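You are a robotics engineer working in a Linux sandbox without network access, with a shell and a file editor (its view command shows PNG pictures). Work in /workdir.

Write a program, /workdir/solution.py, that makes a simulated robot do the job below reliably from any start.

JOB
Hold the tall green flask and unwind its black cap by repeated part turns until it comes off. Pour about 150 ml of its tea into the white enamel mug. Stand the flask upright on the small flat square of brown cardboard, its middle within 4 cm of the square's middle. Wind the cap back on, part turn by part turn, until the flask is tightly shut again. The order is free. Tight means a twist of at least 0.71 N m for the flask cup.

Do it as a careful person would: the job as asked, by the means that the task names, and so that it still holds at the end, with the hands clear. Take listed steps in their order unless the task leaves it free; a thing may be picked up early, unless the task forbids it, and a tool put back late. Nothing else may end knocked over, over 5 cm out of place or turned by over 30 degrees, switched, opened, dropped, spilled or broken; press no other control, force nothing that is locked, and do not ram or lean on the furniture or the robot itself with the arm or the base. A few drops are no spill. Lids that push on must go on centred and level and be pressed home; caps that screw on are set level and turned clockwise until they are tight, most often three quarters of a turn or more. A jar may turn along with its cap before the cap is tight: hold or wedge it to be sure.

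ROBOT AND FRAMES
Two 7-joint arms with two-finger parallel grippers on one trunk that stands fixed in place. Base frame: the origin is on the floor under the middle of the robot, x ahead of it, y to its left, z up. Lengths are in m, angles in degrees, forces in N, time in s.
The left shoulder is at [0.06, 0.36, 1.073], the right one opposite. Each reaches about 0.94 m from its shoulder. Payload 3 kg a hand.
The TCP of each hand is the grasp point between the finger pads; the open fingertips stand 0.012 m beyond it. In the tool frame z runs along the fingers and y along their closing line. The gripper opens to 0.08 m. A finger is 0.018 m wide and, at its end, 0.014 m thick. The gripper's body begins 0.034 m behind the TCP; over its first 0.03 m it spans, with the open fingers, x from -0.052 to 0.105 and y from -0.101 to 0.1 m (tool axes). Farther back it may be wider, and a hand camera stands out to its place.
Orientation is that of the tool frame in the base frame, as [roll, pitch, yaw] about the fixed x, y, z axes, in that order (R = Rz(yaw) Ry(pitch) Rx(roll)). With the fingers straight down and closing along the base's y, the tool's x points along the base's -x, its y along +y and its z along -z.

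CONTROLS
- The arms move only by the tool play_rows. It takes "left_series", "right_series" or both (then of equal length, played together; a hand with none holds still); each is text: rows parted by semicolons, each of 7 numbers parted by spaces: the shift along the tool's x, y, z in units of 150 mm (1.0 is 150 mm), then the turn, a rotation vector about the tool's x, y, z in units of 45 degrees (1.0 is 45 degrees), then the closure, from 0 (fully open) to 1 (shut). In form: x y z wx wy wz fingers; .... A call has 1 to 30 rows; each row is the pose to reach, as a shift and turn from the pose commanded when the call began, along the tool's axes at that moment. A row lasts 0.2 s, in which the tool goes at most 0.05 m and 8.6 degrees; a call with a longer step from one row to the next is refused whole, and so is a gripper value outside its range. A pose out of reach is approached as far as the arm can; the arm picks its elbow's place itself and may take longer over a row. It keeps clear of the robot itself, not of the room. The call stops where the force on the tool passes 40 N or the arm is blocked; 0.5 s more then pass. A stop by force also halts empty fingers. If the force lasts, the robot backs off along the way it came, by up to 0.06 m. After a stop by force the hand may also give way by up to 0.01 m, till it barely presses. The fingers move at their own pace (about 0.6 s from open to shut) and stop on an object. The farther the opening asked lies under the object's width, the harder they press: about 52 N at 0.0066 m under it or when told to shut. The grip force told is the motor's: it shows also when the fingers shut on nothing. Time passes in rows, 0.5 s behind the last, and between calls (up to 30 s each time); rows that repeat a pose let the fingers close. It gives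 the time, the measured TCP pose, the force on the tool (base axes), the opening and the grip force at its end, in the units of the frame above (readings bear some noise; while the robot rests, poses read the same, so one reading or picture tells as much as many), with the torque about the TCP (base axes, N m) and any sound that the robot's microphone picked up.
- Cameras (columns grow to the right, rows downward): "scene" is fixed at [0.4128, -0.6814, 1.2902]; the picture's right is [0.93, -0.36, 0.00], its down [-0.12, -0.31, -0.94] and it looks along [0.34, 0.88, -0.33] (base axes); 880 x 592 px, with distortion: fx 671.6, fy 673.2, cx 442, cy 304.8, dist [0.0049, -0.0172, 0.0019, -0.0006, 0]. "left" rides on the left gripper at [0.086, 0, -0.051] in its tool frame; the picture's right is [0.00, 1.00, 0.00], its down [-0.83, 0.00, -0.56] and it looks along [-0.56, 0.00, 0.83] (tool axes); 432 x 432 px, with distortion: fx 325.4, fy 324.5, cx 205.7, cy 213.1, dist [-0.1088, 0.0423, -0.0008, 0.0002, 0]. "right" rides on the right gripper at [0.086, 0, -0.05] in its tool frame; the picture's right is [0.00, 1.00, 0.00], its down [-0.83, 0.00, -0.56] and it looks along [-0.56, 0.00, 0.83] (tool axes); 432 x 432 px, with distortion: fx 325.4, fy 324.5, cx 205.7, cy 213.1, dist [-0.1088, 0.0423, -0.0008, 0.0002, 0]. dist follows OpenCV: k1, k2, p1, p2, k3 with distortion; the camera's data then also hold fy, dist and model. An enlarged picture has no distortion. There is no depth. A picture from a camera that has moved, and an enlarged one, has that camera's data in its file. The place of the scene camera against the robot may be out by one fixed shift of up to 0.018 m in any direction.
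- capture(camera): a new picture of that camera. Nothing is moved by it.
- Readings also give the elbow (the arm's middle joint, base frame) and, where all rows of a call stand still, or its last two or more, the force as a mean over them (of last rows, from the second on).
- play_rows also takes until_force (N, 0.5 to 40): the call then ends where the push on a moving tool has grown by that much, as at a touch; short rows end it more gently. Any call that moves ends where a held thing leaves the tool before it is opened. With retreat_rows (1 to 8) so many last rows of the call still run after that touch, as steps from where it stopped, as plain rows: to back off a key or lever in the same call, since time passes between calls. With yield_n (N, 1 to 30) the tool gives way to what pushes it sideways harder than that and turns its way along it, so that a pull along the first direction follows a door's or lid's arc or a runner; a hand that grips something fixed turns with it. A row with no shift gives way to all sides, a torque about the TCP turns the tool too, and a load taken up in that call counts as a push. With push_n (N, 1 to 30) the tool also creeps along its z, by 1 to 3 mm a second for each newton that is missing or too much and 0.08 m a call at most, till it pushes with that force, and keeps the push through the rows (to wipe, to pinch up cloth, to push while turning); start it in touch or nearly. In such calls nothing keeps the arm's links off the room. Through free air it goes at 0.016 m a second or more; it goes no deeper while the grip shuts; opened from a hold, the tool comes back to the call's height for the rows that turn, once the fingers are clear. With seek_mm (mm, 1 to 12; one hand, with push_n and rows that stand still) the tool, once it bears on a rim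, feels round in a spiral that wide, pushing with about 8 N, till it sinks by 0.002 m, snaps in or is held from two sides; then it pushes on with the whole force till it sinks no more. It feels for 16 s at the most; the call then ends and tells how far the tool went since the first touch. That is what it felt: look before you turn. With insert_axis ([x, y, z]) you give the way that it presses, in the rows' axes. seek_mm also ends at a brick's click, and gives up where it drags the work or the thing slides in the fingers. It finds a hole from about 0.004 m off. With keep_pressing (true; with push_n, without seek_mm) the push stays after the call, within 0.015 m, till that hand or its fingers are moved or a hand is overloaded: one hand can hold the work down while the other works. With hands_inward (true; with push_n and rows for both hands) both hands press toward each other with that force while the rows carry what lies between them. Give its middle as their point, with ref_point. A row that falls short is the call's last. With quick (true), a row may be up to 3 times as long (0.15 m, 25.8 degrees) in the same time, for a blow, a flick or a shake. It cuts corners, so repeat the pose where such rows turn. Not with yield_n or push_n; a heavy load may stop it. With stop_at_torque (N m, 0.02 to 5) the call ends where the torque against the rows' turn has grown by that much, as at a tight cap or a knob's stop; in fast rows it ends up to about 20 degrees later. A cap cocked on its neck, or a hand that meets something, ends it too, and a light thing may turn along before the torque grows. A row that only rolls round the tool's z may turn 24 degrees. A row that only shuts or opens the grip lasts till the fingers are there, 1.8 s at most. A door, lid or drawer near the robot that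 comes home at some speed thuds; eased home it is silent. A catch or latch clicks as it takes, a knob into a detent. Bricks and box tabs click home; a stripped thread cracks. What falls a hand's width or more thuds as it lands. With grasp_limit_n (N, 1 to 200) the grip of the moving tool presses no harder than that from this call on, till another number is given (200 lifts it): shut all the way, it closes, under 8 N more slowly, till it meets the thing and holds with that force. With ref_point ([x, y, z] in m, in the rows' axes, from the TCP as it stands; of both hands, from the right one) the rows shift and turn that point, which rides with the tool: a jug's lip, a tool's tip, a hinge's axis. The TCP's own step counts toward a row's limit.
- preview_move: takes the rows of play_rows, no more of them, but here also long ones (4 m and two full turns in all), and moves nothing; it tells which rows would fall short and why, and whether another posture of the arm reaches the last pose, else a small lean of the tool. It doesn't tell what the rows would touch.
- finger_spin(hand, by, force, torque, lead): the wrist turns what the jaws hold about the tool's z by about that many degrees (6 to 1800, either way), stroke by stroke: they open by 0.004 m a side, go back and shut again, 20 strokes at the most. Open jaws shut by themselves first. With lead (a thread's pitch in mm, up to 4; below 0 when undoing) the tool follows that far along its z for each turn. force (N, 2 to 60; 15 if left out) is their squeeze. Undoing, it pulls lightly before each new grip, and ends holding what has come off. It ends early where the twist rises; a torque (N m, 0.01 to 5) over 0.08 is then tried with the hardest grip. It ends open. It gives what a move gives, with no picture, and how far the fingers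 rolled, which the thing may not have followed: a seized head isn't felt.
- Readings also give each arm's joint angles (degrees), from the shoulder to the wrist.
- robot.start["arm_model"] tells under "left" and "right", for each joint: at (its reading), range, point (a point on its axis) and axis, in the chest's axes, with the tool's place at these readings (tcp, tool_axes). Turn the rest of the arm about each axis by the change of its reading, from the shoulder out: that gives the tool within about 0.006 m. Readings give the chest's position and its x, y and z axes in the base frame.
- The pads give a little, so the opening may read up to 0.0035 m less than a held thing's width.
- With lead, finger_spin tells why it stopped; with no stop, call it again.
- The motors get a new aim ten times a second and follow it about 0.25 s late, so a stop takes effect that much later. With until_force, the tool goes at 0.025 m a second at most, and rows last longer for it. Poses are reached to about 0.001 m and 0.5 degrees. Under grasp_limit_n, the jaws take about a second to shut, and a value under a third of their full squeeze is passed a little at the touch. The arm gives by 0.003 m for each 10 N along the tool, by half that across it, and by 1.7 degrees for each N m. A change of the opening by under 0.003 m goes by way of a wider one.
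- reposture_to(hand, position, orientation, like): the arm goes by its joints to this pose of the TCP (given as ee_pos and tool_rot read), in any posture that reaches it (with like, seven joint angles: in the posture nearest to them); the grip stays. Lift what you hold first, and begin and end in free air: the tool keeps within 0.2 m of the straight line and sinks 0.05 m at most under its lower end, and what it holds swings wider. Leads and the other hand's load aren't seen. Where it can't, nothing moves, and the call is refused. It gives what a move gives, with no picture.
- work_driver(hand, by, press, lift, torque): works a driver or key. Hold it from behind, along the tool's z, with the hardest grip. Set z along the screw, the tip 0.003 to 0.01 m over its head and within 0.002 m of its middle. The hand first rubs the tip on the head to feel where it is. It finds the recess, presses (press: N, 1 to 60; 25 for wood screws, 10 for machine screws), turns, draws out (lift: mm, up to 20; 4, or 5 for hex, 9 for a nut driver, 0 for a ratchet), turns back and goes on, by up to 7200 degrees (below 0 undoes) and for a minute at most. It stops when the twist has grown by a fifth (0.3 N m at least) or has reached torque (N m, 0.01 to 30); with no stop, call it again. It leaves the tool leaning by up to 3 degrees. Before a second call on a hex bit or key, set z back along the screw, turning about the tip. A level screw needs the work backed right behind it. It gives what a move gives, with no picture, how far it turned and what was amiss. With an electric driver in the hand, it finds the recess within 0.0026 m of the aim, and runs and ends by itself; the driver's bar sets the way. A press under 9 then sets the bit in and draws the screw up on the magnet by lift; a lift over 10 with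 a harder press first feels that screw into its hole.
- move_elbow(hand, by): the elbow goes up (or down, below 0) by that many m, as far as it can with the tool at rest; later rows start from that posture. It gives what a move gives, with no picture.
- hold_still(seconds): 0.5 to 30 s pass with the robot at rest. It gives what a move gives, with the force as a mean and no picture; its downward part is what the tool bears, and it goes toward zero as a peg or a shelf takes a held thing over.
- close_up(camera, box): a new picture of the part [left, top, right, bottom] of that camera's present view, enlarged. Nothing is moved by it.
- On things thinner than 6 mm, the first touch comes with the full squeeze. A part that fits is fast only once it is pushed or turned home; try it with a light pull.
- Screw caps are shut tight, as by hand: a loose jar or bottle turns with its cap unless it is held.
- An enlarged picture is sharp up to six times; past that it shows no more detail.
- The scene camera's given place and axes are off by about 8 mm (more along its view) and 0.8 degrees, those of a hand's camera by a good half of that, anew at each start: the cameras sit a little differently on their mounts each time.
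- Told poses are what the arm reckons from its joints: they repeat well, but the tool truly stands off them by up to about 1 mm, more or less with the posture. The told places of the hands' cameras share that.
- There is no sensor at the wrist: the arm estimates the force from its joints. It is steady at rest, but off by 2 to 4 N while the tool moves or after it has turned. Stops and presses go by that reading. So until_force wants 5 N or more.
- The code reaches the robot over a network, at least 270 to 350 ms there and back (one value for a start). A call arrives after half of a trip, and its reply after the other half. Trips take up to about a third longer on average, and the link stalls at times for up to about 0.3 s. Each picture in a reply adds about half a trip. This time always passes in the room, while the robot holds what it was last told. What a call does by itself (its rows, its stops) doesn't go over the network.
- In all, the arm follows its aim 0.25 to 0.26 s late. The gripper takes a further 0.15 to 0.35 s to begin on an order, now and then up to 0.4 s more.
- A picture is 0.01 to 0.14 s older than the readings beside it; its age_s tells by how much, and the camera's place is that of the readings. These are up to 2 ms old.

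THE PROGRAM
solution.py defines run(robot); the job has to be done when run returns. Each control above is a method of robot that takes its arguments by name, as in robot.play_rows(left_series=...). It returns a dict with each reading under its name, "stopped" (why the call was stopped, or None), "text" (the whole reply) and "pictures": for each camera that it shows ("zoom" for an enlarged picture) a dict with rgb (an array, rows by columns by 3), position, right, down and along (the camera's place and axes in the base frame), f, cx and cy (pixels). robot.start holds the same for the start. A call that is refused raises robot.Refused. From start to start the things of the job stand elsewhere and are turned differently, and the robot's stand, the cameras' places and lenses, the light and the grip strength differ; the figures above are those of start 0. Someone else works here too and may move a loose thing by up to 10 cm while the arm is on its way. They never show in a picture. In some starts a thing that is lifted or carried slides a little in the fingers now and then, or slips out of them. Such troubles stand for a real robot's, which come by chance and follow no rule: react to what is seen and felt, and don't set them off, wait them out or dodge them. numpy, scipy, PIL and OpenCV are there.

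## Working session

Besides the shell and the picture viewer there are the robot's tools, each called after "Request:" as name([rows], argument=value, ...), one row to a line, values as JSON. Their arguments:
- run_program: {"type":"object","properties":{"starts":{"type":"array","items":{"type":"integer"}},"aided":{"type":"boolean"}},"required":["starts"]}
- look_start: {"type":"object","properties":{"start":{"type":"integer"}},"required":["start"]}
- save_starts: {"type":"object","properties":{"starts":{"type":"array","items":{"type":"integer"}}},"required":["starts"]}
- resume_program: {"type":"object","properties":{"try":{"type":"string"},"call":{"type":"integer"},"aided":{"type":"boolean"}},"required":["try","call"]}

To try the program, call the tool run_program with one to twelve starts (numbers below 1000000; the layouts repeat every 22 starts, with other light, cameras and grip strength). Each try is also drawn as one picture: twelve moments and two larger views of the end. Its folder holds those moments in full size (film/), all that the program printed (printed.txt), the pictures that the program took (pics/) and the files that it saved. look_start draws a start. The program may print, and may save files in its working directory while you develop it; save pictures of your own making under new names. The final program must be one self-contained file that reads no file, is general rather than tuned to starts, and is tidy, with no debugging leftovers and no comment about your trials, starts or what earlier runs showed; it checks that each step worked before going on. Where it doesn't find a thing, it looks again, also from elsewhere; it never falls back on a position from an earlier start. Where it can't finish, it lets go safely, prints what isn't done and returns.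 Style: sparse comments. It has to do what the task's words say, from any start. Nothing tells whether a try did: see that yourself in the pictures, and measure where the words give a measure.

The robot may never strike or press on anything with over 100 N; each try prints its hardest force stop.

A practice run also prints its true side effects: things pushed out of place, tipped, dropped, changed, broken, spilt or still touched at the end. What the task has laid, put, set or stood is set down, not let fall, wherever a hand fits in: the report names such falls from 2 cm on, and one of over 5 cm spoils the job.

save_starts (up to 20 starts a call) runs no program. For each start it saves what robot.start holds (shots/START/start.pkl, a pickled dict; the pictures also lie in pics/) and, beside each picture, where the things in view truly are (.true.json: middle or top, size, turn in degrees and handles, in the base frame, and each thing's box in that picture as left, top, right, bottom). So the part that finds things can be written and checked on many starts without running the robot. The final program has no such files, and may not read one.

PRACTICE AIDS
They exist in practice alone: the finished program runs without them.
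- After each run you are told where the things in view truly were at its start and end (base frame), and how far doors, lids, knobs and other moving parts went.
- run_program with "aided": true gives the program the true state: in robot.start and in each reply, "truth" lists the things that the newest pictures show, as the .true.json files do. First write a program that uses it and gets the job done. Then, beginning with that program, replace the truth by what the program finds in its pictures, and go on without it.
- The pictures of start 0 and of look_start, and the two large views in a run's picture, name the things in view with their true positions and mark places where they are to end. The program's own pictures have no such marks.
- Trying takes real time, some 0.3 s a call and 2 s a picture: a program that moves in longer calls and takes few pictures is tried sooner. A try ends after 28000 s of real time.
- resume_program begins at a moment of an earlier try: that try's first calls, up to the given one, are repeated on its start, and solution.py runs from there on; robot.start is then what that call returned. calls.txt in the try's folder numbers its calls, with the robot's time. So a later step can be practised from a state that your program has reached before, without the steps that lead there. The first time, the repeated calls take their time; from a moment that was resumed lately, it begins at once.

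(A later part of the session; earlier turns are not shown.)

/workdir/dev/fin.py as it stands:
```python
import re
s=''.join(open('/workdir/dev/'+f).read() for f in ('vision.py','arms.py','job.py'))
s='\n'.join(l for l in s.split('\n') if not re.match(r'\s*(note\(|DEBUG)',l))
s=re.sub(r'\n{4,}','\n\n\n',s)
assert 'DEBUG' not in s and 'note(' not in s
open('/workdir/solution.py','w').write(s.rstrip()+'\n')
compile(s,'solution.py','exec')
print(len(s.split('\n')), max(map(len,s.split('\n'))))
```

```bash
cd /workdir; python3 dev/fin.py; wc solution.py; sed -n 1,420p solution.py
```

```text
1206 119
 1205  6777 55542 solution.py
"""Uncap the flask, pour a measure of tea, cap it again and stand it on the cardboard.

The right hand holds the flask from the side. The left hand works the cap from above,
and its camera watches the level in the mug.
"""
from collections import Counter
from itertools import product

import cv2
import numpy as np
from scipy import ndimage
from scipy.optimize import least_squares
from scipy.spatial.transform import Rotation

BENCH_Z = 0.800
BODY_RADIUS = 0.038
SHOULDER_HEIGHT, NECK_RADIUS, FLASK_HEIGHT = 0.193, 0.0275, 0.253
CAP_RADIUS, CAP_HEIGHT, CAP_TOP = 0.037, 0.066, 0.265
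CAP_PROFILE = np.array([(-0.033, 0.0365), (-0.027, 0.0365), (0.027, 0.034), (0.031, 0.0325), (0.033, 0.029)])
RIM_RADIUS, RIM_TUBE, RIM_HEIGHT = 0.043, 0.0014, 0.079
MUG_BORE, MUG_DEPTH = 0.0395, 0.0755
CARD_SIZE, CARD_THICKNESS = (0.100, 0.075), 0.004

CELL = 0.002
UP = np.array([0.0, 0.0, 1.0])


def norm(v):
    return np.linalg.norm(v, axis=-1)


def unit(v):
    return v / norm(v)[..., None]


def level(degrees):
    """The horizontal unit vector of a bearing."""
    a = np.radians(degrees)
    return np.stack([np.cos(a), np.sin(a), 0 * a], axis=-1)


def bearing(v):
    return np.degrees(np.arctan2(v[1], v[0]))


def apart(a, b):
    return norm(np.asarray(a)[..., :2] - np.asarray(b)[..., :2])


def turn(axis, degrees):
    return Rotation.from_rotvec(np.asarray(axis, float) * degrees, degrees=True).as_matrix()


def frame_about(axis):
    """Axes with x along this one and y level."""
    across = level(bearing(axis) + 90)
    return np.c_[axis, across, np.cross(axis, across)]


# ---------------------------------------------------------------- pictures

class View:
    """A picture and its camera, corrected by `mount` (shift, then turn, in camera axes)."""

    def __init__(self, picture, mount=np.zeros(6)):
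        axes = np.array([picture["right"], picture["down"], picture["along"]], float)
        self.eye = np.array(picture["position"], float) + mount[:3] @ axes
        self.axes = turn(mount[3:], 1).T @ axes
        self.focal = np.array([picture["f"], picture.get("fy") or picture["f"]])
        self.centre = np.array([picture["cx"], picture["cy"]])
        self.dist = np.zeros(5) if picture.get("dist") is None else picture["dist"]
        self.size = np.array(picture["rgb"].shape[1::-1])
        self.rgb = cv2.GaussianBlur(picture["rgb"].astype(np.float32), (0, 0), 0.7)
        self.log = np.log(self.rgb + 8)
        self.light, bright = self.log.mean(axis=2), self.log.max(axis=2)
        self.black = np.percentile(bright, 70) - bright - 1.5 * np.maximum(np.ptp(self.log, axis=2) - 0.35, 0)
        self.navy = 0.5 * self.log[..., 2] - 1.5 * self.log[..., 0]
        self.green = self.log[..., 1] - np.maximum(self.log[..., 0], self.log[..., 2])

    def project(self, points):
        local = (np.asarray(points) - self.eye) @ self.axes.T
        depth = np.maximum(local[..., 2], 1e-3)
        x, y = (np.clip(local[..., i] / depth, -1.5, 1.5) for i in (0, 1))
        k1, k2, p1, p2, k3 = self.dist
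        r2 = x * x + y * y
        gain = 1 + r2 * (k1 + r2 * (k2 + r2 * k3))
        bent = np.stack([x * gain + 2 * p1 * x * y + p2 * (r2 + 2 * x * x),
                         y * gain + 2 * p2 * x * y + p1 * (r2 + 2 * y * y)], axis=-1)
        return bent * self.focal + self.centre

    def shows(self, pixels):
        return ((pixels >= 1) & (pixels <= self.size - 2)).all(axis=-1)


def sample(image, pixels):
    if image.ndim == 3:
        return np.stack([sample(image[..., c], pixels) for c in range(3)], axis=-1)
    where = np.moveaxis(pixels[..., ::-1], -1, 0)
    return ndimage.map_coordinates(image, where, order=1, mode="nearest")


def grid(middle, half, z, cell=CELL):
    steps = np.arange(-round(half / cell), round(half / cell) + 1) * cell
    x, y = np.meshgrid(middle[0] + steps, middle[1] + steps, indexing="ij")
    return np.stack([x, y, np.full_like(x, z)], axis=-1)


def peak(points, score):
    at = np.unravel_index(score.argmax(), score.shape)
    return points[at].copy(), score[at]


def mean_under(image, mask):
    kernel = (mask / mask.sum()).astype(np.float32)
    return cv2.filter2D(image.astype(np.float32), -1, kernel, borderType=cv2.BORDER_CONSTANT)


def fit_outline(view, image, outline, start, spread, reaches, least_drop):
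    """Fit outline(values) -> (points, outward directions) to where the image falls off.

    Returns the values and the share of the visible outline that lies on such an edge.
    """
    values = start = np.array(start, float)
    spread = np.broadcast_to(spread, start.shape).astype(float)
    for reach in reaches:
        points, outward = outline(values)
        pixels = view.project(points)
        normals = unit(view.project(points + 1e-4 * outward) - pixels + 1e-12)
        steps = np.arange(-reach - 2, reach + 2.1, 0.25)
        profile = sample(image, pixels[:, None] + steps[:, None] * normals[:, None])
        drop = profile[:, :-16] - profile[:, 16:]
        best = (drop + profile[:, 4:-12] - profile[:, 12:-4]).argmax(axis=1)
        edges = pixels + steps[8 + best, None] * normals
        visible = view.shows(pixels)
        good = visible & view.shows(edges) & (drop[np.arange(len(best)), best] > least_drop)
        if good.sum() < 8:
            return values, 0.0

        def misses(v):
            return ((view.project(outline(v)[0]) - edges) * normals).sum(axis=1)[good]

        def costs(change):
            soft = max(0.8, reach / 5)
            miss = misses(values + spread * change) / soft
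            return np.r_[soft * np.sign(miss) * np.sqrt(np.log1p(miss ** 2)), (values - start) / spread + change]

        values = values + spread * least_squares(costs, np.zeros(len(values)), max_nfev=25).x
    return values, (np.abs(misses(values)) < 2).sum() / max(visible.sum(), len(visible) / 2)


def calibrate_mount(picture, tcp, axes):
    """How a hand camera sits on its mount, from the outline of the open finger pads."""
    view = View(picture)
    points, outward = [], []
    for s in (-1, 1):
        corners = np.array([[8.75, 41.5 * s, 9.9], [8.75, 49.8 * s, 9.9], [8.75, 49.8 * s, -4.55],
                            [-10.4, 49.65 * s, -4.55], [-10.4, 41 * s, -4.55]]) / 1000
        for a, b, n in zip(corners, corners[1:], ([0, 0, 1], [0, s, 0.8], [-0.8, s, 0], [-1, 0, 0])):
            points += list(np.linspace(a, b, 10)[2:-2])
            outward += [n] * 6
    local = (np.array(points) @ axes.T + tcp - view.eye) @ view.axes.T
    outward = unit(np.array(outward, float)) @ axes.T

    def outline(mount):
        return view.eye + (local - mount[:3]) @ turn(mount[3:], 1) @ view.axes, outward

    steps = np.arange(-0.012, 0.0121, 0.001)
    shifts = np.stack(np.meshgrid(steps, steps, 1.75 * steps), axis=-1).reshape(-1, 3)
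    shifted = view.eye + (local[::2] - shifts[:, None]) @ view.axes
    dark = np.clip(view.black, 0, 0.9)
    outside, inside = (sample(dark, view.project(shifted + d * outward[::2])) for d in (0.001, -0.001))
    shift, _ = peak(shifts, (np.clip(inside - outside, -0.4, 0.4) + np.minimum(inside, 0.5)).mean(axis=1))
    return fit_outline(view, -view.light, outline, np.r_[shift, 0, 0, 0],
                       [0.02, 0.02, 0.02, 0.25, 0.25, 1.0], (4, 2), 0.15)


def silhouette(view, foot, axis, heights, radii):
    """Both side lines of a round thing as the camera sees them: points, outward directions."""
    toward = view.eye - foot
    toward = toward - (toward @ axis)[..., None] * axis
    distance = norm(toward)[..., None, None]
    toward = unit(toward)[..., None, :]
    heights, radii = (np.tile(v, 2)[:, None] for v in np.broadcast_arrays(heights, radii))
    side = np.repeat([1, -1], len(heights) // 2)[:, None]
    cos = np.minimum(radii / distance, 0.99)
    outward = cos * toward + side * np.sqrt(1 - cos ** 2) * np.cross(axis, toward)
    return foot[..., None, :] + heights * axis + radii * outward, outward


def ring(view, middle, axis, radius, ways):
    """Points of a circle in these directions from its middle, and outward directions as seen."""
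    points = middle + radius * ways
    across = unit(np.cross(np.cross(axis, ways), points - view.eye))
    return points, across * np.sign((across * ways).sum(axis=1, keepdims=True))


def joined(*outlines):
    return [np.vstack(part) for part in zip(*outlines)]


def contrast(view, image, points, outward):
    outside, inside = (sample(image, view.project(points + d * outward)) for d in (0.0015, -0.0015))
    return np.clip(inside - outside, -0.4, 0.4).mean()


def spot_flask(views, middle, half, cell):
    """The foot of the upright flask to about a cell, or None."""
    feet = grid(middle, half, BENCH_Z, cell)
    heights = np.linspace(0.03, 0.18, 6)
    total = 0
    for view in views:
        green = np.clip((view.green - 0.1) / 0.15, 0, 1)
        points, outward = silhouette(view, feet, UP, heights, BODY_RADIUS)
        inside, outside = (view.project(points + d * outward) for d in (-0.012, 0.012))
        cap = view.project(feet + (CAP_TOP + 0.03) * UP)
        score = view.shows(inside) * (1.3 * sample(green, inside) - 0.3 - sample(green, outside))
        total = total + score.mean(axis=-1) - 0.5 * view.shows(cap) * sample(green, cap)
    foot, score = peak(feet, ndimage.gaussian_filter(total, 0.005 / cell))
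    return foot if score > 0.45 else None


def fit_flask(view, foot):
    """The foot and the axis of the standing flask from its two side lines, or None."""
    def place(v):
        axis = unit(np.r_[v[2:], 1])
        return np.r_[v[:2] - 0.13 * axis[:2], foot[2]], axis

    def outline(v):
        return silhouette(view, *place(v), np.linspace(0.04, 0.18, 24), BODY_RADIUS)

    reach = round(0.014 * view.focal[0] / norm(foot + 0.12 * UP - view.eye))
    values, share = fit_outline(view, view.green, outline, [*foot[:2], 0, 0], 0.03, (reach, 8, 3), 0.08)
    if norm(values[2:]) < 0.04 or share < 0.9:
        values, share = fit_outline(view, view.green, outline, [*values[:2], 0, 0],
                                    [0.03, 0.03, 1e-5, 1e-5], (5, 3), 0.08)
    return place(values) if share > 0.6 else None


def fit_held_flask(view, tcp, axes, capped):
    """The middle of the held flask's shoulder in the tool frame, or None."""
    axis = axes[:, 0]
    ways = level(np.arange(-45, 46, 3) if capped else np.r_[-100:-55:3, 58:101:3]) @ -axes[:, ::-1].T

    def outline(v):
        middle = tcp + axes @ v
        body = silhouette(view, middle, axis, np.linspace(-0.018, -0.009, 4), BODY_RADIUS)
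        if capped:
            points, outward = ring(view, middle + 0.0075 * axis, axis, CAP_RADIUS, ways)
            return joined(body, (points, -outward))
        return joined(body, ring(view, middle, axis, BODY_RADIUS - 0.0005, ways),
                      silhouette(view, middle, axis, np.linspace(0.02, 0.04, 8), NECK_RADIUS))

    image = np.minimum(cv2.GaussianBlur(view.green, (0, 0), 1.2), 0.3)
    start = max(((x, y, z) for x in np.arange(0.012, 0.054, 0.002) for y in (-0.0015, 0, 0.0015)
                 for z in np.arange(-0.002, 0.018, 0.002)), key=lambda v: contrast(view, image, *outline(v)))
    middle, share = fit_outline(view, image, outline, start, 0.01, (12, 8, 5), 0.04)
    plain = not capped or contrast(view, image, *outline(middle)) > 0.11
    return middle if plain and share > 0.4 else None


def spot_mug(views, middle, half):
    """The middle of the mug's rim, a thin dark ring with white inside, or None."""
    margin = 26
    points = grid(middle, half + margin * CELL, BENCH_Z + RIM_HEIGHT)
    inner = np.s_[margin:-margin, margin:-margin]

    def around(image, radius):
        shifts = [np.c_[np.eye(2), -radius / CELL * way[1::-1]] for way in level(np.arange(0, 360, 15))]
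        return np.array([cv2.warpAffine(np.float32(image), s, image.shape)[inner] for s in shifts])

    found = []
    for view in views:
        pixels = view.project(points)
        navy, log = sample(view.navy, pixels), sample(view.log, pixels)
        white = view.shows(pixels) & (np.ptp(log, axis=-1) < 0.55)
        blue = mean_under(log[..., 2] - log[..., 0] > 0.35, norm(grid((0, 0), 0.05, 0)) < 0.05)
        beside = np.maximum(around(navy, RIM_RADIUS - 0.004), around(navy, RIM_RADIUS + 0.004))
        ridge = np.clip((around(navy, RIM_RADIUS) - beside) / 0.06, 0, 1)
        score = (ridge * around(white, RIM_RADIUS - 0.01)).mean(axis=0)
        found.append(peak(points[inner], score * np.clip(1.7 - 6 * blue[inner], 0, 1)))
    rim, score = max(found, key=lambda f: f[1])
    return rim if score > 0.5 else None


def fit_rim(view, rim, height_spread=1e-4):
    """The middle of the mug's rim, refined, or None. Its height follows only from its size."""
    ways = level(np.arange(0, 360, 6.0))

    def outline(middle):
        points, outward = ring(view, middle, UP, RIM_RADIUS, ways)
        return joined((points + RIM_TUBE * outward, outward), (points - RIM_TUBE * outward, -outward))

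    reach = max(3, round(0.003 * view.focal[0] / norm(rim - view.eye)))
    middle, share = fit_outline(view, view.navy, outline, rim, [0.01, 0.01, height_spread], (reach, 3), 0.15)
    return middle if share > 0.3 else None


def tea_volume(view, rim):
    """Millilitres in the mug, from where the tea meets its far wall; None if that is hidden."""
    depths = np.arange(0.008, MUG_DEPTH + 0.009, 0.0005)
    ways = level(bearing(rim - view.eye) + np.arange(-75, 76, 3))
    wall = rim + MUG_BORE * ways - depths[:, None, None] * UP
    sight = view.eye - wall
    through = apart(wall + sight * depths[:, None, None] / sight[..., 2:], rim) < MUG_BORE - 0.001
    log = sample(view.log, view.project(wall))
    clear = through & (log[..., 1] - log[..., 0] < 0.12)
    dark, red = log[..., 0] - 2 * log[..., 2], log[..., 0] - log[..., 2]
    if clear[:20].sum() < 100:
        return None
    tea = clear & (red - np.median(red[:20][clear[:20]]) > 0.09 + 2.5 * depths[:, None])
    above, below, deeper = np.s_[:-14], np.s_[4:-10], np.s_[14:]
    seen = clear[above] & clear[deeper]
    step = np.clip(dark[below] - dark[above], 0, 0.8) * tea[deeper] * seen
    score = ndimage.uniform_filter1d(step.sum(axis=1) / np.maximum(seen.sum(axis=1), 12), 3)
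    depth, best = peak(depths[2:-12], score)
    if best < 0.1:
        return 0.0 if tea[-30:].sum() < 0.5 * clear[-30:].sum() else None
    return 1e6 * np.pi * MUG_BORE ** 2 * max(MUG_DEPTH - depth, 0.001)


def wood_colour(colours, weights):
    """The commonest warm colour (red over green, green over blue), or None."""
    red, yellow = colours[..., 0], colours[..., 1]
    warm = (weights > 0) & (red > 0.1) & (yellow > 0.17) & (red + yellow > 0.44) & (yellow < 0.7)
    if warm.sum() < 500:
        return None
    counts = np.histogram2d(red[warm], yellow[warm], 200, [[0, 1], [0, 1]], weights=(weights * yellow)[warm])[0]
    return peak(grid((0.5, 0.5), 0.5, 0, 0.005)[..., :2] + 0.0025, ndimage.gaussian_filter(counts, 3))[0]


def bench_maps(views, points):
    """How much each point of the bench top looks like bare wood, and like cardboard."""
    wood = card = np.zeros(points.shape[:2])
    near = np.exp(-(apart(points, points.mean(axis=(0, 1))) / 0.3) ** 2)
    for view in views:
        pixels = view.project(points)
        colours = -np.diff(cv2.GaussianBlur(sample(view.log, pixels), (0, 0), 1.0))
        usual = wood_colour(colours, near * view.shows(pixels))
        if usual is not None:
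            red, yellow = np.moveaxis(colours - usual, -1, 0)
            full = view.shows(pixels) * np.clip(2.5 - abs(red - 0.005) / 0.03, 0, 1)
            wood = np.maximum(wood, full * np.clip(2.75 - abs(yellow - red) / 0.02, 0, 1))
            card = np.maximum(card, full * np.clip(2.75 - abs(yellow - red + 0.092) / 0.02, 0, 1))
    return wood, card


def card_outlines():
    """For each way that the cardboard may be turned, how far each cell lies beyond its edge."""
    offsets = grid((0, 0), 0.08, 0)
    return [(abs(offsets @ turn(UP, angle))[..., :2] - np.array(CARD_SIZE) / 2).max(axis=-1)
            for angle in range(0, 180, 10)]


def spot_card(views, middle, half, least=0.5):
    """The middle of the cardboard, or None. Hidden parts count neither way, the specks of worn wood against."""
    points = grid(middle, half, BENCH_Z + CARD_THICKNESS)
    wood, card = bench_maps(views, points)
    seen = np.float32(np.minimum(wood + card, 1))
    specks = cv2.morphologyEx(seen, cv2.MORPH_BLACKHAT, np.uint8(norm(grid((0, 0), 0.02, 0)) < 0.021))
    found = [peak(points, mean_under(card - wood - specks, beyond < 0) - mean_under(card, abs(beyond - 0.009) < 0.005))
             for beyond in card_outlines()]
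    middle, score = max(found, key=lambda f: f[1])
    return middle if score > least else None


def card_is_gone(views, middle):
    """Whether bare wood shows where the cardboard should be."""
    points = grid(middle, 0.2, BENCH_Z + CARD_THICKNESS)
    wood, card = bench_maps(views, points)
    near = apart(points, middle) < 0.012
    return min(mean_under(wood * (1 - card), beyond < 0)[near].min() for beyond in card_outlines()) > 0.12


def bare_places(views, middle):
    """Places on the bench with a hand's width of bare wood around them."""
    points = grid(middle, 0.3, BENCH_Z)
    bare = mean_under(bench_maps(views, points)[0], norm(grid((0, 0), 0.05, 0)) < 0.05)
    return points[::10, ::10][bare[::10, ::10] > 0.95]


def spot_cap(view, places, least):
    """The one of these places that holds a dark lump of the cap's size, or None."""
    dark = np.clip((view.black - 0.5) / 0.3, 0, 1)
    pixels = view.project(places)
    scale = view.focal[0] / np.maximum((places - view.eye) @ view.axes[2], 0.05)
    circle = scale[:, None, None] * level(np.arange(0, 360, 20))[:, :2]
    core, inside, outside = (sample(dark, pixels[:, None] + r * circle).mean(axis=1) for r in (0.012, 0.036, 0.056))
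    place, score = peak(places, view.shows(pixels) * (core + inside) / 2 - outside)
    return place if score > least else None


def draw_cap(view, middle, axis):
    """How much the cap would darken each pixel; its hollow is darkest."""
    circle = level(np.arange(0, 360, 10))[:, :2] @ frame_about(axis)[:, 1:].T
    hollow = [(CAP_PROFILE[:1] - [0, 0.007], 255)] * int((middle - view.eye) @ axis > CAP_HEIGHT / 2)
    image = np.zeros(view.black.shape, np.uint8)
    for profile, shade in [(CAP_PROFILE, 150)] + hollow:
        pixels = view.project(np.vstack([middle + height * axis + radius * circle for height, radius in profile]))
        cv2.fillConvexPoly(image, cv2.convexHull(np.int32(pixels * 16)), shade, shift=4)
    return image


def match_cap(view, middle, axis):
    """How well the cap's edges fit the picture near this place, and the level shift that fits best."""
    drawn = draw_cap(view, middle, axis)
    if not drawn.any():
        return 0.0, np.zeros(3)
    room = round(0.012 * view.focal[0] / norm(middle - view.eye))
    left, top, width, height = cv2.boundingRect(drawn)

    def around(image, margin):
        size = width + 2 * margin, height + 2 * margin
        return cv2.getRectSubPix(np.float32(image), size, (left + (width - 1) / 2, top + (height - 1) / 2))

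    def edges(part):
        return np.float32(cv2.GaussianBlur(part, (0, 0), 0.06 * room) - cv2.GaussianBlur(part, (0, 0), 0.25 * room))

    dark = np.interp(around(view.black, 3 * room), [0.2, 0.9, 1.3, 2.1], [0, 1, 1.2, 2.2])
    _, score, _, at = cv2.minMaxLoc(cv2.matchTemplate(edges(dark), edges(around(drawn, room)), cv2.TM_CCOEFF_NORMED))
    slopes = (view.project(middle + 0.001 * np.eye(3)[:2]) - view.project(middle)) / 0.001
```

```bash
cd /workdir; sed -n 420,820p solution.py
```

```text
    slopes = (view.project(middle + 0.001 * np.eye(3)[:2]) - view.project(middle)) / 0.001
    return score, np.r_[(np.array(at) - 2 * room) @ np.linalg.pinv(slopes), 0]


def fit_cap(views, poses, least):
    """The best of these poses (middle, axis toward the closed end), shifted as the last view asks; or None."""
    matches = [[match_cap(view, *pose) for view in views] for pose in poses]
    scores = [np.mean([score for score, _ in match]) for match in matches]
    best = np.argmax(scores)
    middle, axis = poses[best]
    return (middle + matches[best][-1][1], axis) if scores[best] > least else None


# ---------------------------------------------------------------- arms

SHOULDERS = {"left": np.array([0.06, 0.36, 1.073]), "right": np.array([0.06, -0.36, 1.073])}
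HAND_CAMERA = np.array([0.086, 0.0, -0.051])
MOST_STRETCH = 0.695
FOOT_IN_HAND = np.array([-0.147, 0.0, 0.006])
CAP_MIDDLE = CAP_TOP - CAP_HEIGHT / 2
CAP_CLEAR = 0.085
CARRY = 0.018
SWING = 40
LEAD = 0.004
TEA_ML = 150
TRIES = 4
TIGHT, LOOSE, OFF = "tight", "loose", "off"

# Balls (x, y, z, radius in the tool frame) that cover the fingers, palm, camera and wrist.
HAND_BALLS = np.array([(0, y, 0, 0.012) for y in (-0.05, 0.05)]
                      + [(0, y, -0.064, 0.036) for y in (-0.075, -0.025, 0.025, 0.075)]
                      + [(0.088, 0, -0.062, 0.028), (0, 0, -0.13, 0.07), (0, 0, -0.21, 0.085)])


class Setback(Exception):
    """A step did not work out; it may be begun again till its tries are used up."""
    tries = 1


class Slip(Setback):
    tries = 0.4


def stretch(hand, tcp, axes):
    """Distance from the shoulder to the wrist for this pose."""
    wrist = (tcp - SHOULDERS[hand]) @ axes - [0, 0, 0.207]
    return np.hypot(norm(wrist[:2]) - 0.088, wrist[2])


def side_axes(foot):
    """Axes of the right hand on an upright flask at this place: x up, z toward the flask."""
    reach = foot - SHOULDERS["right"]
    along = level(bearing(reach) + np.interp(norm(reach[:2]), [0.39, 0.52, 0.85, 0.92], [62, 36, 33, 24]))
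    return np.c_[UP, np.cross(along, UP), along]


def side_posture(foot):
    """Joint angles for that grasp; on a long reach the elbow is tucked in, clear of the shelving."""
    tuck = np.interp(apart(foot, SHOULDERS["right"]), [0.65, 0.8], [3, 27])
    return [tuck, 10, -tuck, 130, 115 + tuck / 5, 65, 25]


def cap_grasp(middle, frame, roll, slant=0):
    """The left hand on a cap whose axis is the frame's x: rolled about it, then slanted off it."""
    axes = np.c_[frame[:, 2], frame[:, 1], -frame[:, 0]] @ turn(UP, roll) @ turn([0, 1, 0], slant)
    along = 0.016 if abs(slant) <= 90 else -0.016
    back = min(0.022 * abs(np.sin(np.radians(slant))) - 0.01, 0.007)
    return middle + along * frame[:, 0] - back * axes[:, 2], axes


def within_reach(tcp, axes):
    """The pose, drawn toward the left shoulder as far as that arm needs."""
    while stretch("left", tcp, axes) > MOST_STRETCH:
        tcp = tcp + 0.005 * unit(SHOULDERS["left"] + 0.1 * UP - tcp)
    return tcp, axes


def overhead(tcp, axes):
    """The pose, raised above the flask's height."""
    return within_reach(np.r_[tcp[:2], max(tcp[2], BENCH_Z + 0.36)], axes)


def heading(axes):
    """How far the left hand is turned about the vertical; its wrist's stop is near 0 and 360."""
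    return (bearing(axes[:, 1]) + 180) % 360


def hand_balls(tcp, axes):
    return np.c_[tcp + HAND_BALLS[:, :3] @ axes.T, HAND_BALLS[:, 3]]


class Arm:
    """One arm; `readings` holds the robot's latest reply and is shared by both."""

    def __init__(self, robot, name, readings):
        self.robot, self.name, self.readings = robot, name, readings
        self.closure = 0
        picture = robot.start["pictures"][name]
        mount, share = calibrate_mount(picture, self.tcp, self.axes)
        self.mount = mount if share > 0.5 else np.zeros(6)
        self.first_view, self.first_pose = View(picture, self.mount), (self.tcp, self.axes)
        self.first_posture = self.reading("joint angles")

    def reading(self, key):
        return np.array(self.readings[f"{self.name}_{key}"], float)

    @property
    def tcp(self):
        return self.reading("ee_pos")

    @property
    def axes(self):
        return Rotation.from_euler("xyz", self.reading("tool_rot"), degrees=True).as_matrix()

    @property
    def stopped(self):
        return self.readings["stopped"]

    @property
    def holding(self):
        return self.closure == 1 and 0.062 < self.reading("finger_gap") < 0.078

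    def play(self, rows, **options):
        """Rows of shift (m), turn (degrees) and closure, in the tool's axes."""
        scaled = np.array(rows, float) / [0.15, 0.15, 0.15, 45, 45, 45, 1]
        series = ";".join(" ".join(f"{v:.5f}" for v in row) for row in scaled)
        self.readings.update(self.robot.play_rows(**{f"{self.name}_series": series}, **options))
        self.closure = rows[-1][6]

    def grip(self, closure, **options):
        self.play([[0, 0, 0, 0, 0, 0, closure]], **options)

    def path(self, poses, step):
        """Poses one row apart, on straight lines from here through these."""
        path = [(self.tcp, self.axes)]
        for tcp, axes in poses:
            start, start_axes = path[-1]
            spin = Rotation.from_matrix(start_axes.T @ axes).as_rotvec(degrees=True)
            count = int(max(norm(tcp - start) / step, norm(spin) / 7.5)) + 1
            path += [(start + t * (tcp - start), start_axes @ turn(spin, t))
                     for t in np.arange(1, count + 1) / count]
        return path[1:]

    def follow(self, poses, step=0.035, **options):
        """Go through the poses; tells whether the last one was reached."""
        path = self.path(poses, step)
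        for first in range(0, len(path), 30):
            part = path[first:first + 30]
            self.play([[*(tcp - self.tcp) @ self.axes,
                        *Rotation.from_matrix(self.axes.T @ axes).as_rotvec(degrees=True), self.closure]
                       for tcp, axes in part], **options)
            if self.stopped or not self.is_at(*part[-1]):
                return False
        return True

    def is_at(self, tcp, axes):
        return norm(tcp - self.tcp) < 0.005 and Rotation.from_matrix(self.axes.T @ axes).magnitude() < 0.04

    def move(self, *poses, **options):
        if not self.follow(poses, **options):
            raise Setback(f"the {self.name} arm stopped short ({self.stopped or 'out of reach'})")

    def reposture(self, tcp, axes, like):
        yaw = bearing(axes[:, 0])
        rest = turn(UP, -yaw) @ axes
        angles = np.r_[-bearing(rest[1, 1:]), -bearing(rest[::2, 0]), yaw]
        self.readings.update(self.robot.reposture_to(hand=self.name, position=tcp.tolist(),
                                                     orientation=angles.tolist(), like=[float(q) for q in like]))

    def view(self):
        return View(self.robot.capture(camera=self.name)["pictures"][self.name], self.mount)

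    def close_up(self, point, half):
        first, (tcp, axes) = self.first_view, self.first_pose
        point = tcp + axes @ ((point - self.tcp) @ self.axes)
        size = min(half * first.focal[0] / norm(point - first.eye), 200)
        middle = np.clip(first.project(point), size, first.size - size)
        box = [int(v) for v in (*middle - size, *middle + size)]
        return View(self.robot.close_up(camera=self.name, box=box)["pictures"]["zoom"], self.mount)


def rolls(start, end, step, closure, lead=0.0, shift=0.0):
    """Rows that roll about the tool's z, following a thread of this lead."""
    angles = np.linspace(start, end, int(np.ceil(abs(end - start) / step)) + 1)[1:]
    return [[0, 0, shift + lead * (a - start) / 360, 0, 0, a, closure] for a in angles]


# ---------------------------------------------------------------- the job

class Job:
    def __init__(self, robot):
        self.robot = robot
        readings = dict(robot.start)
        self.left, self.right = Arm(robot, "left", readings), Arm(robot, "right", readings)
        self.flask = self.rim = self.card = self.station = None
        self.overview = [self.left.first_view, self.right.first_view]
        self.foot_in_hand, self.grip_in_doubt = FOOT_IN_HAND, False
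        self.cap, self.seat, self.slant = TIGHT, None, 0
        self.poured, self.pour_angle, self.tipped = 0.0, 66.0, 0.0
        self.stood = False
        self.failures = Counter()

    @property
    def filled(self):
        return self.poured >= TEA_ML - 16

    def next_step(self):
        """The most pressing step that is due and has not been given up, or None."""
        pouring = not self.filled and max(self.failures[self.uncap], self.failures[self.pour]) < TRIES
        due = {self.survey: True} if self.station is None else {
            self.fetch_cap: self.cap == OFF and not self.left.holding,
            self.uncap: pouring and self.cap != OFF,
            self.pour: pouring,
            self.seat_cap: self.cap == OFF and self.left.holding and abs(self.slant) <= 90,
            self.lay_cap: self.cap == OFF and self.left.holding,
            self.tighten: self.cap == LOOSE,
            self.stand: not self.stood}
        return next((step for step in due if due[step] and self.failures[step] < TRIES), None)

    # Finding things

    def survey(self):
        views = self.overview
        scene = View(self.robot.start["pictures"]["scene"])
        others = [(self.right, -0.05, -35), (self.left, -0.08, -35), (self.left, 0.1, 0), (self.right, 0.08, 20)]
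        while True:
            self.flask = spot_flask(views[-3:] + [scene], (0.65, -0.15), 0.7, 0.01)
            if self.flask is not None:
                self.rim = spot_mug(views, self.flask, 0.33)
                self.card = spot_card(views, self.flask, 0.4)
                if self.rim is not None and self.card is not None:
                    break
            if not others:
                raise Setback("the flask, the mug or the cardboard is not to be seen")
            arm, shift, angle = others.pop(0)
            arm.follow([(arm.first_pose[0] + [0, shift, 0], turn(UP, angle) @ arm.first_pose[1])])
            views.append(arm.view())
        self.choose_station()

    def choose_station(self):
        """The cap is worked on the cardboard, unless the left hand reaches the flask better where it is."""
        own, card = (apart(spot, SHOULDERS["left"]) for spot in (self.flask, self.card))
        clear = apart(self.flask, self.card) > 0.1
        self.station = self.flask if clear and card > max(own, 0.78) else self.card

    def refresh(self, view):
        """Take note if this view shows the mug or the cardboard at a new place."""
        rim, card = spot_mug([view], self.rim, 0.13), spot_card([view], self.card, 0.22, 0.6)
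        if rim is not None and apart(rim, self.rim) > 0.012:
            self.rim = rim
        if card is not None and card_is_gone([view], self.card):
            self.card = card

    def watch(self, target, side):
        """Point the left camera down at the target, past the cap, from about this side."""
        choices = []
        for off in range(-20, 100, 5):
            for steep in (52, 46):
                sight = -np.cos(np.radians(steep)) * level(side + off) - np.sin(np.radians(steep)) * UP
                eye = target + sight * max(BENCH_Z + 0.41 - target[2], 0.3) / sight[2]
                across = level(side + off - 90)
                axes = np.c_[across, np.cross(sight, across), sight] @ turn([0, 1, 0], 13)
                tcp = eye - axes @ HAND_CAMERA
                excess = max(stretch("left", tcp, axes) - 0.68, 0)
                choices.append((abs(off) + 2 * (52 - steep) + 5000 * excess, tcp, axes))
        self.swing_left(*min(choices, key=lambda c: c[0])[1:])

    def swing_left(self, tcp, axes):
        """Move the left hand in free air, within its reach and turning the way its wrist has room for."""
        left = self.left
        if left.is_at(*within_reach(tcp, axes)):
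            return
        now, then = heading(left.axes), heading(axes)
        halfway = overhead((left.tcp + tcp) / 2, turn(UP, (now + then) / 2 + 90) @ np.diag([-1, 1, -1]))
        path = left.path([halfway] * int(abs(then - now) > 130) + [(tcp, axes)], 0.02 if left.holding else 0.04)
        left.move(*[within_reach(*pose) for pose in path], step=0.045)

    def raise_left(self):
        """Take the left hand back along its fingers and up; it lets go of all but the loose cap."""
        left = self.left
        if left.closure and not (self.cap == OFF and left.holding):
            left.grip(0)
        if left.tcp[2] < BENCH_Z + 0.295:
            way = UP if left.closure else -left.axes[:, 2]
            back = left.tcp + min(0.075, BENCH_Z + 0.32 - left.tcp[2]) * way, left.axes
            left.move(back, overhead(*back), step=0.015 if left.holding else 0.035)

    def rest_left(self):
        """Raise the left hand and, if it is empty, bring the arm back to its first posture."""
        left = self.left
        self.raise_left()
        if not left.holding and not left.is_at(*left.first_pose):
            left.follow([overhead(left.tcp, left.axes)])
            left.reposture(*left.first_pose, left.first_posture)

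    # The flask

    def grasp_flask(self):
        """Close in on the flask from the side, looking anew at each stage, and grip it."""
        right = self.right
        axis, stages = UP, [(0.2, 0.16), (0.13, 0.04), (0.06, 0.0)]

        def behind(distance, above=0.0):
            axes = turn(np.cross(UP, axis), 57.3) @ side_axes(self.flask)
            return self.flask + axes @ (np.array([above, 0, -distance]) - FOOT_IN_HAND), axes

        stage = 0 if right.axes[2, 2] < -0.5 else 1
        if stage == 0:
            right.reposture(*behind(*stages[0]), side_posture(self.flask))
        for _ in range(10):
            view = right.view()
            found = fit_flask(view, self.flask)
            if found is None:
                rough = spot_flask([view], self.flask, 0.14, 0.005)
                found = None if rough is None else fit_flask(view, rough)
            self.refresh(view)
            if found is None:
                if stage == 0:
                    raise Setback("the flask is not where it was")
                stage -= 1
            else:
                shift = apart(found[0], self.flask)
                self.flask, axis = found if stage else (found[0] + 0.13 * found[1] * [1, 1, 0], UP)
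                if stage == 2 and shift < 0.012:
                    break
                stage = 2 if stage and shift < 0.03 else 1
            tcp, axes = behind(*stages[stage])
            back = max((right.tcp - tcp) @ axes[:, 2], 0) * right.axes[:, 2]
            right.move((right.tcp - back, right.axes), (tcp, axes))
        else:
            raise Setback("the flask does not stay in place")
        right.move(behind(0.05), behind(0.0), step=0.012)
        right.grip(1)
        if not right.holding:
            raise Setback("the fingers missed the flask")
        self.foot_in_hand, self.grip_in_doubt = FOOT_IN_HAND, False
        self.flask_has_slid()

    def flask_has_slid(self):
        """Measure where the flask sits in the hand; tells whether it has slid, None if that is not to be seen."""
        right = self.right
        if not right.holding:
            return True
        shoulder = fit_held_flask(right.view(), right.tcp, right.axes, self.cap != OFF)
        if shoulder is None:
            return None
        self.foot_in_hand = shoulder * [1, 0, 1] - [SHOULDER_HEIGHT, 0, 0]
        return norm(self.foot_in_hand - FOOT_IN_HAND) > 0.009

    def secure_flask(self):
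        slid = self.flask_has_slid()
        if slid or (slid is None and self.grip_in_doubt):
            self.release_flask()
            self.grasp_flask()

    def release_flask(self):
        right = self.right
        if right.holding:
            self.tip(0)
            self.flask = np.r_[self.foot[:2], BENCH_Z]
            self.set_down(self.flask)
        if right.closure:
            right.grip(0)
            right.move((right.tcp - 0.085 * right.axes[:, 2], right.axes), step=0.012)

    @property
    def foot(self):
        return self.right.tcp + self.right.axes @ self.foot_in_hand

    def hand_pose(self, foot, axes):
        return foot - axes @ self.foot_in_hand, axes

    def move_flask(self, *places, **options):
        self.right.move(*[self.hand_pose(*place) for place in places], **options)

    def carry(self, goal):
        """Carry the flask upright, just over the bench and round the mug, checking the grip often."""
        start = self.foot
        first = bearing(start - self.rim)
        sweep = (bearing(goal - self.rim) - first + 180) % 360 - 180
        arc = self.rim + 0.125 * level(first + np.linspace(0, sweep, int(abs(sweep) / 35) + 2)[1:-1])
        corners = [np.r_[point[:2], BENCH_Z + CARRY] for point in (start, *arc, goal)]
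        for a, b in zip(corners, corners[1:]):
            feet = np.linspace(a, b, int(norm(b - a) / 0.035) + 2)
            for leg in zip(feet, feet[1:]):
                self.move_flask(*[(foot, side_axes(foot)) for foot in leg], step=0.02)
                slid = self.flask_has_slid()
                if slid or (slid is None and self.flask_hangs_low()):
                    raise Slip("the flask slid in the fingers")

    def flask_hangs_low(self):
        """Feel for the bench, for when the camera sits too near the flask to show the grip."""
        right = self.right
        right.follow([(right.tcp - 0.011 * UP, right.axes)], step=0.003, until_force=8)
        return bool(right.stopped)

    def set_down(self, goal):
        right = self.right
        upright = side_axes(goal)
        if right.axes[2, 0] < 0.9995:
            self.move_flask((self.foot + 0.002 * UP, upright))
```

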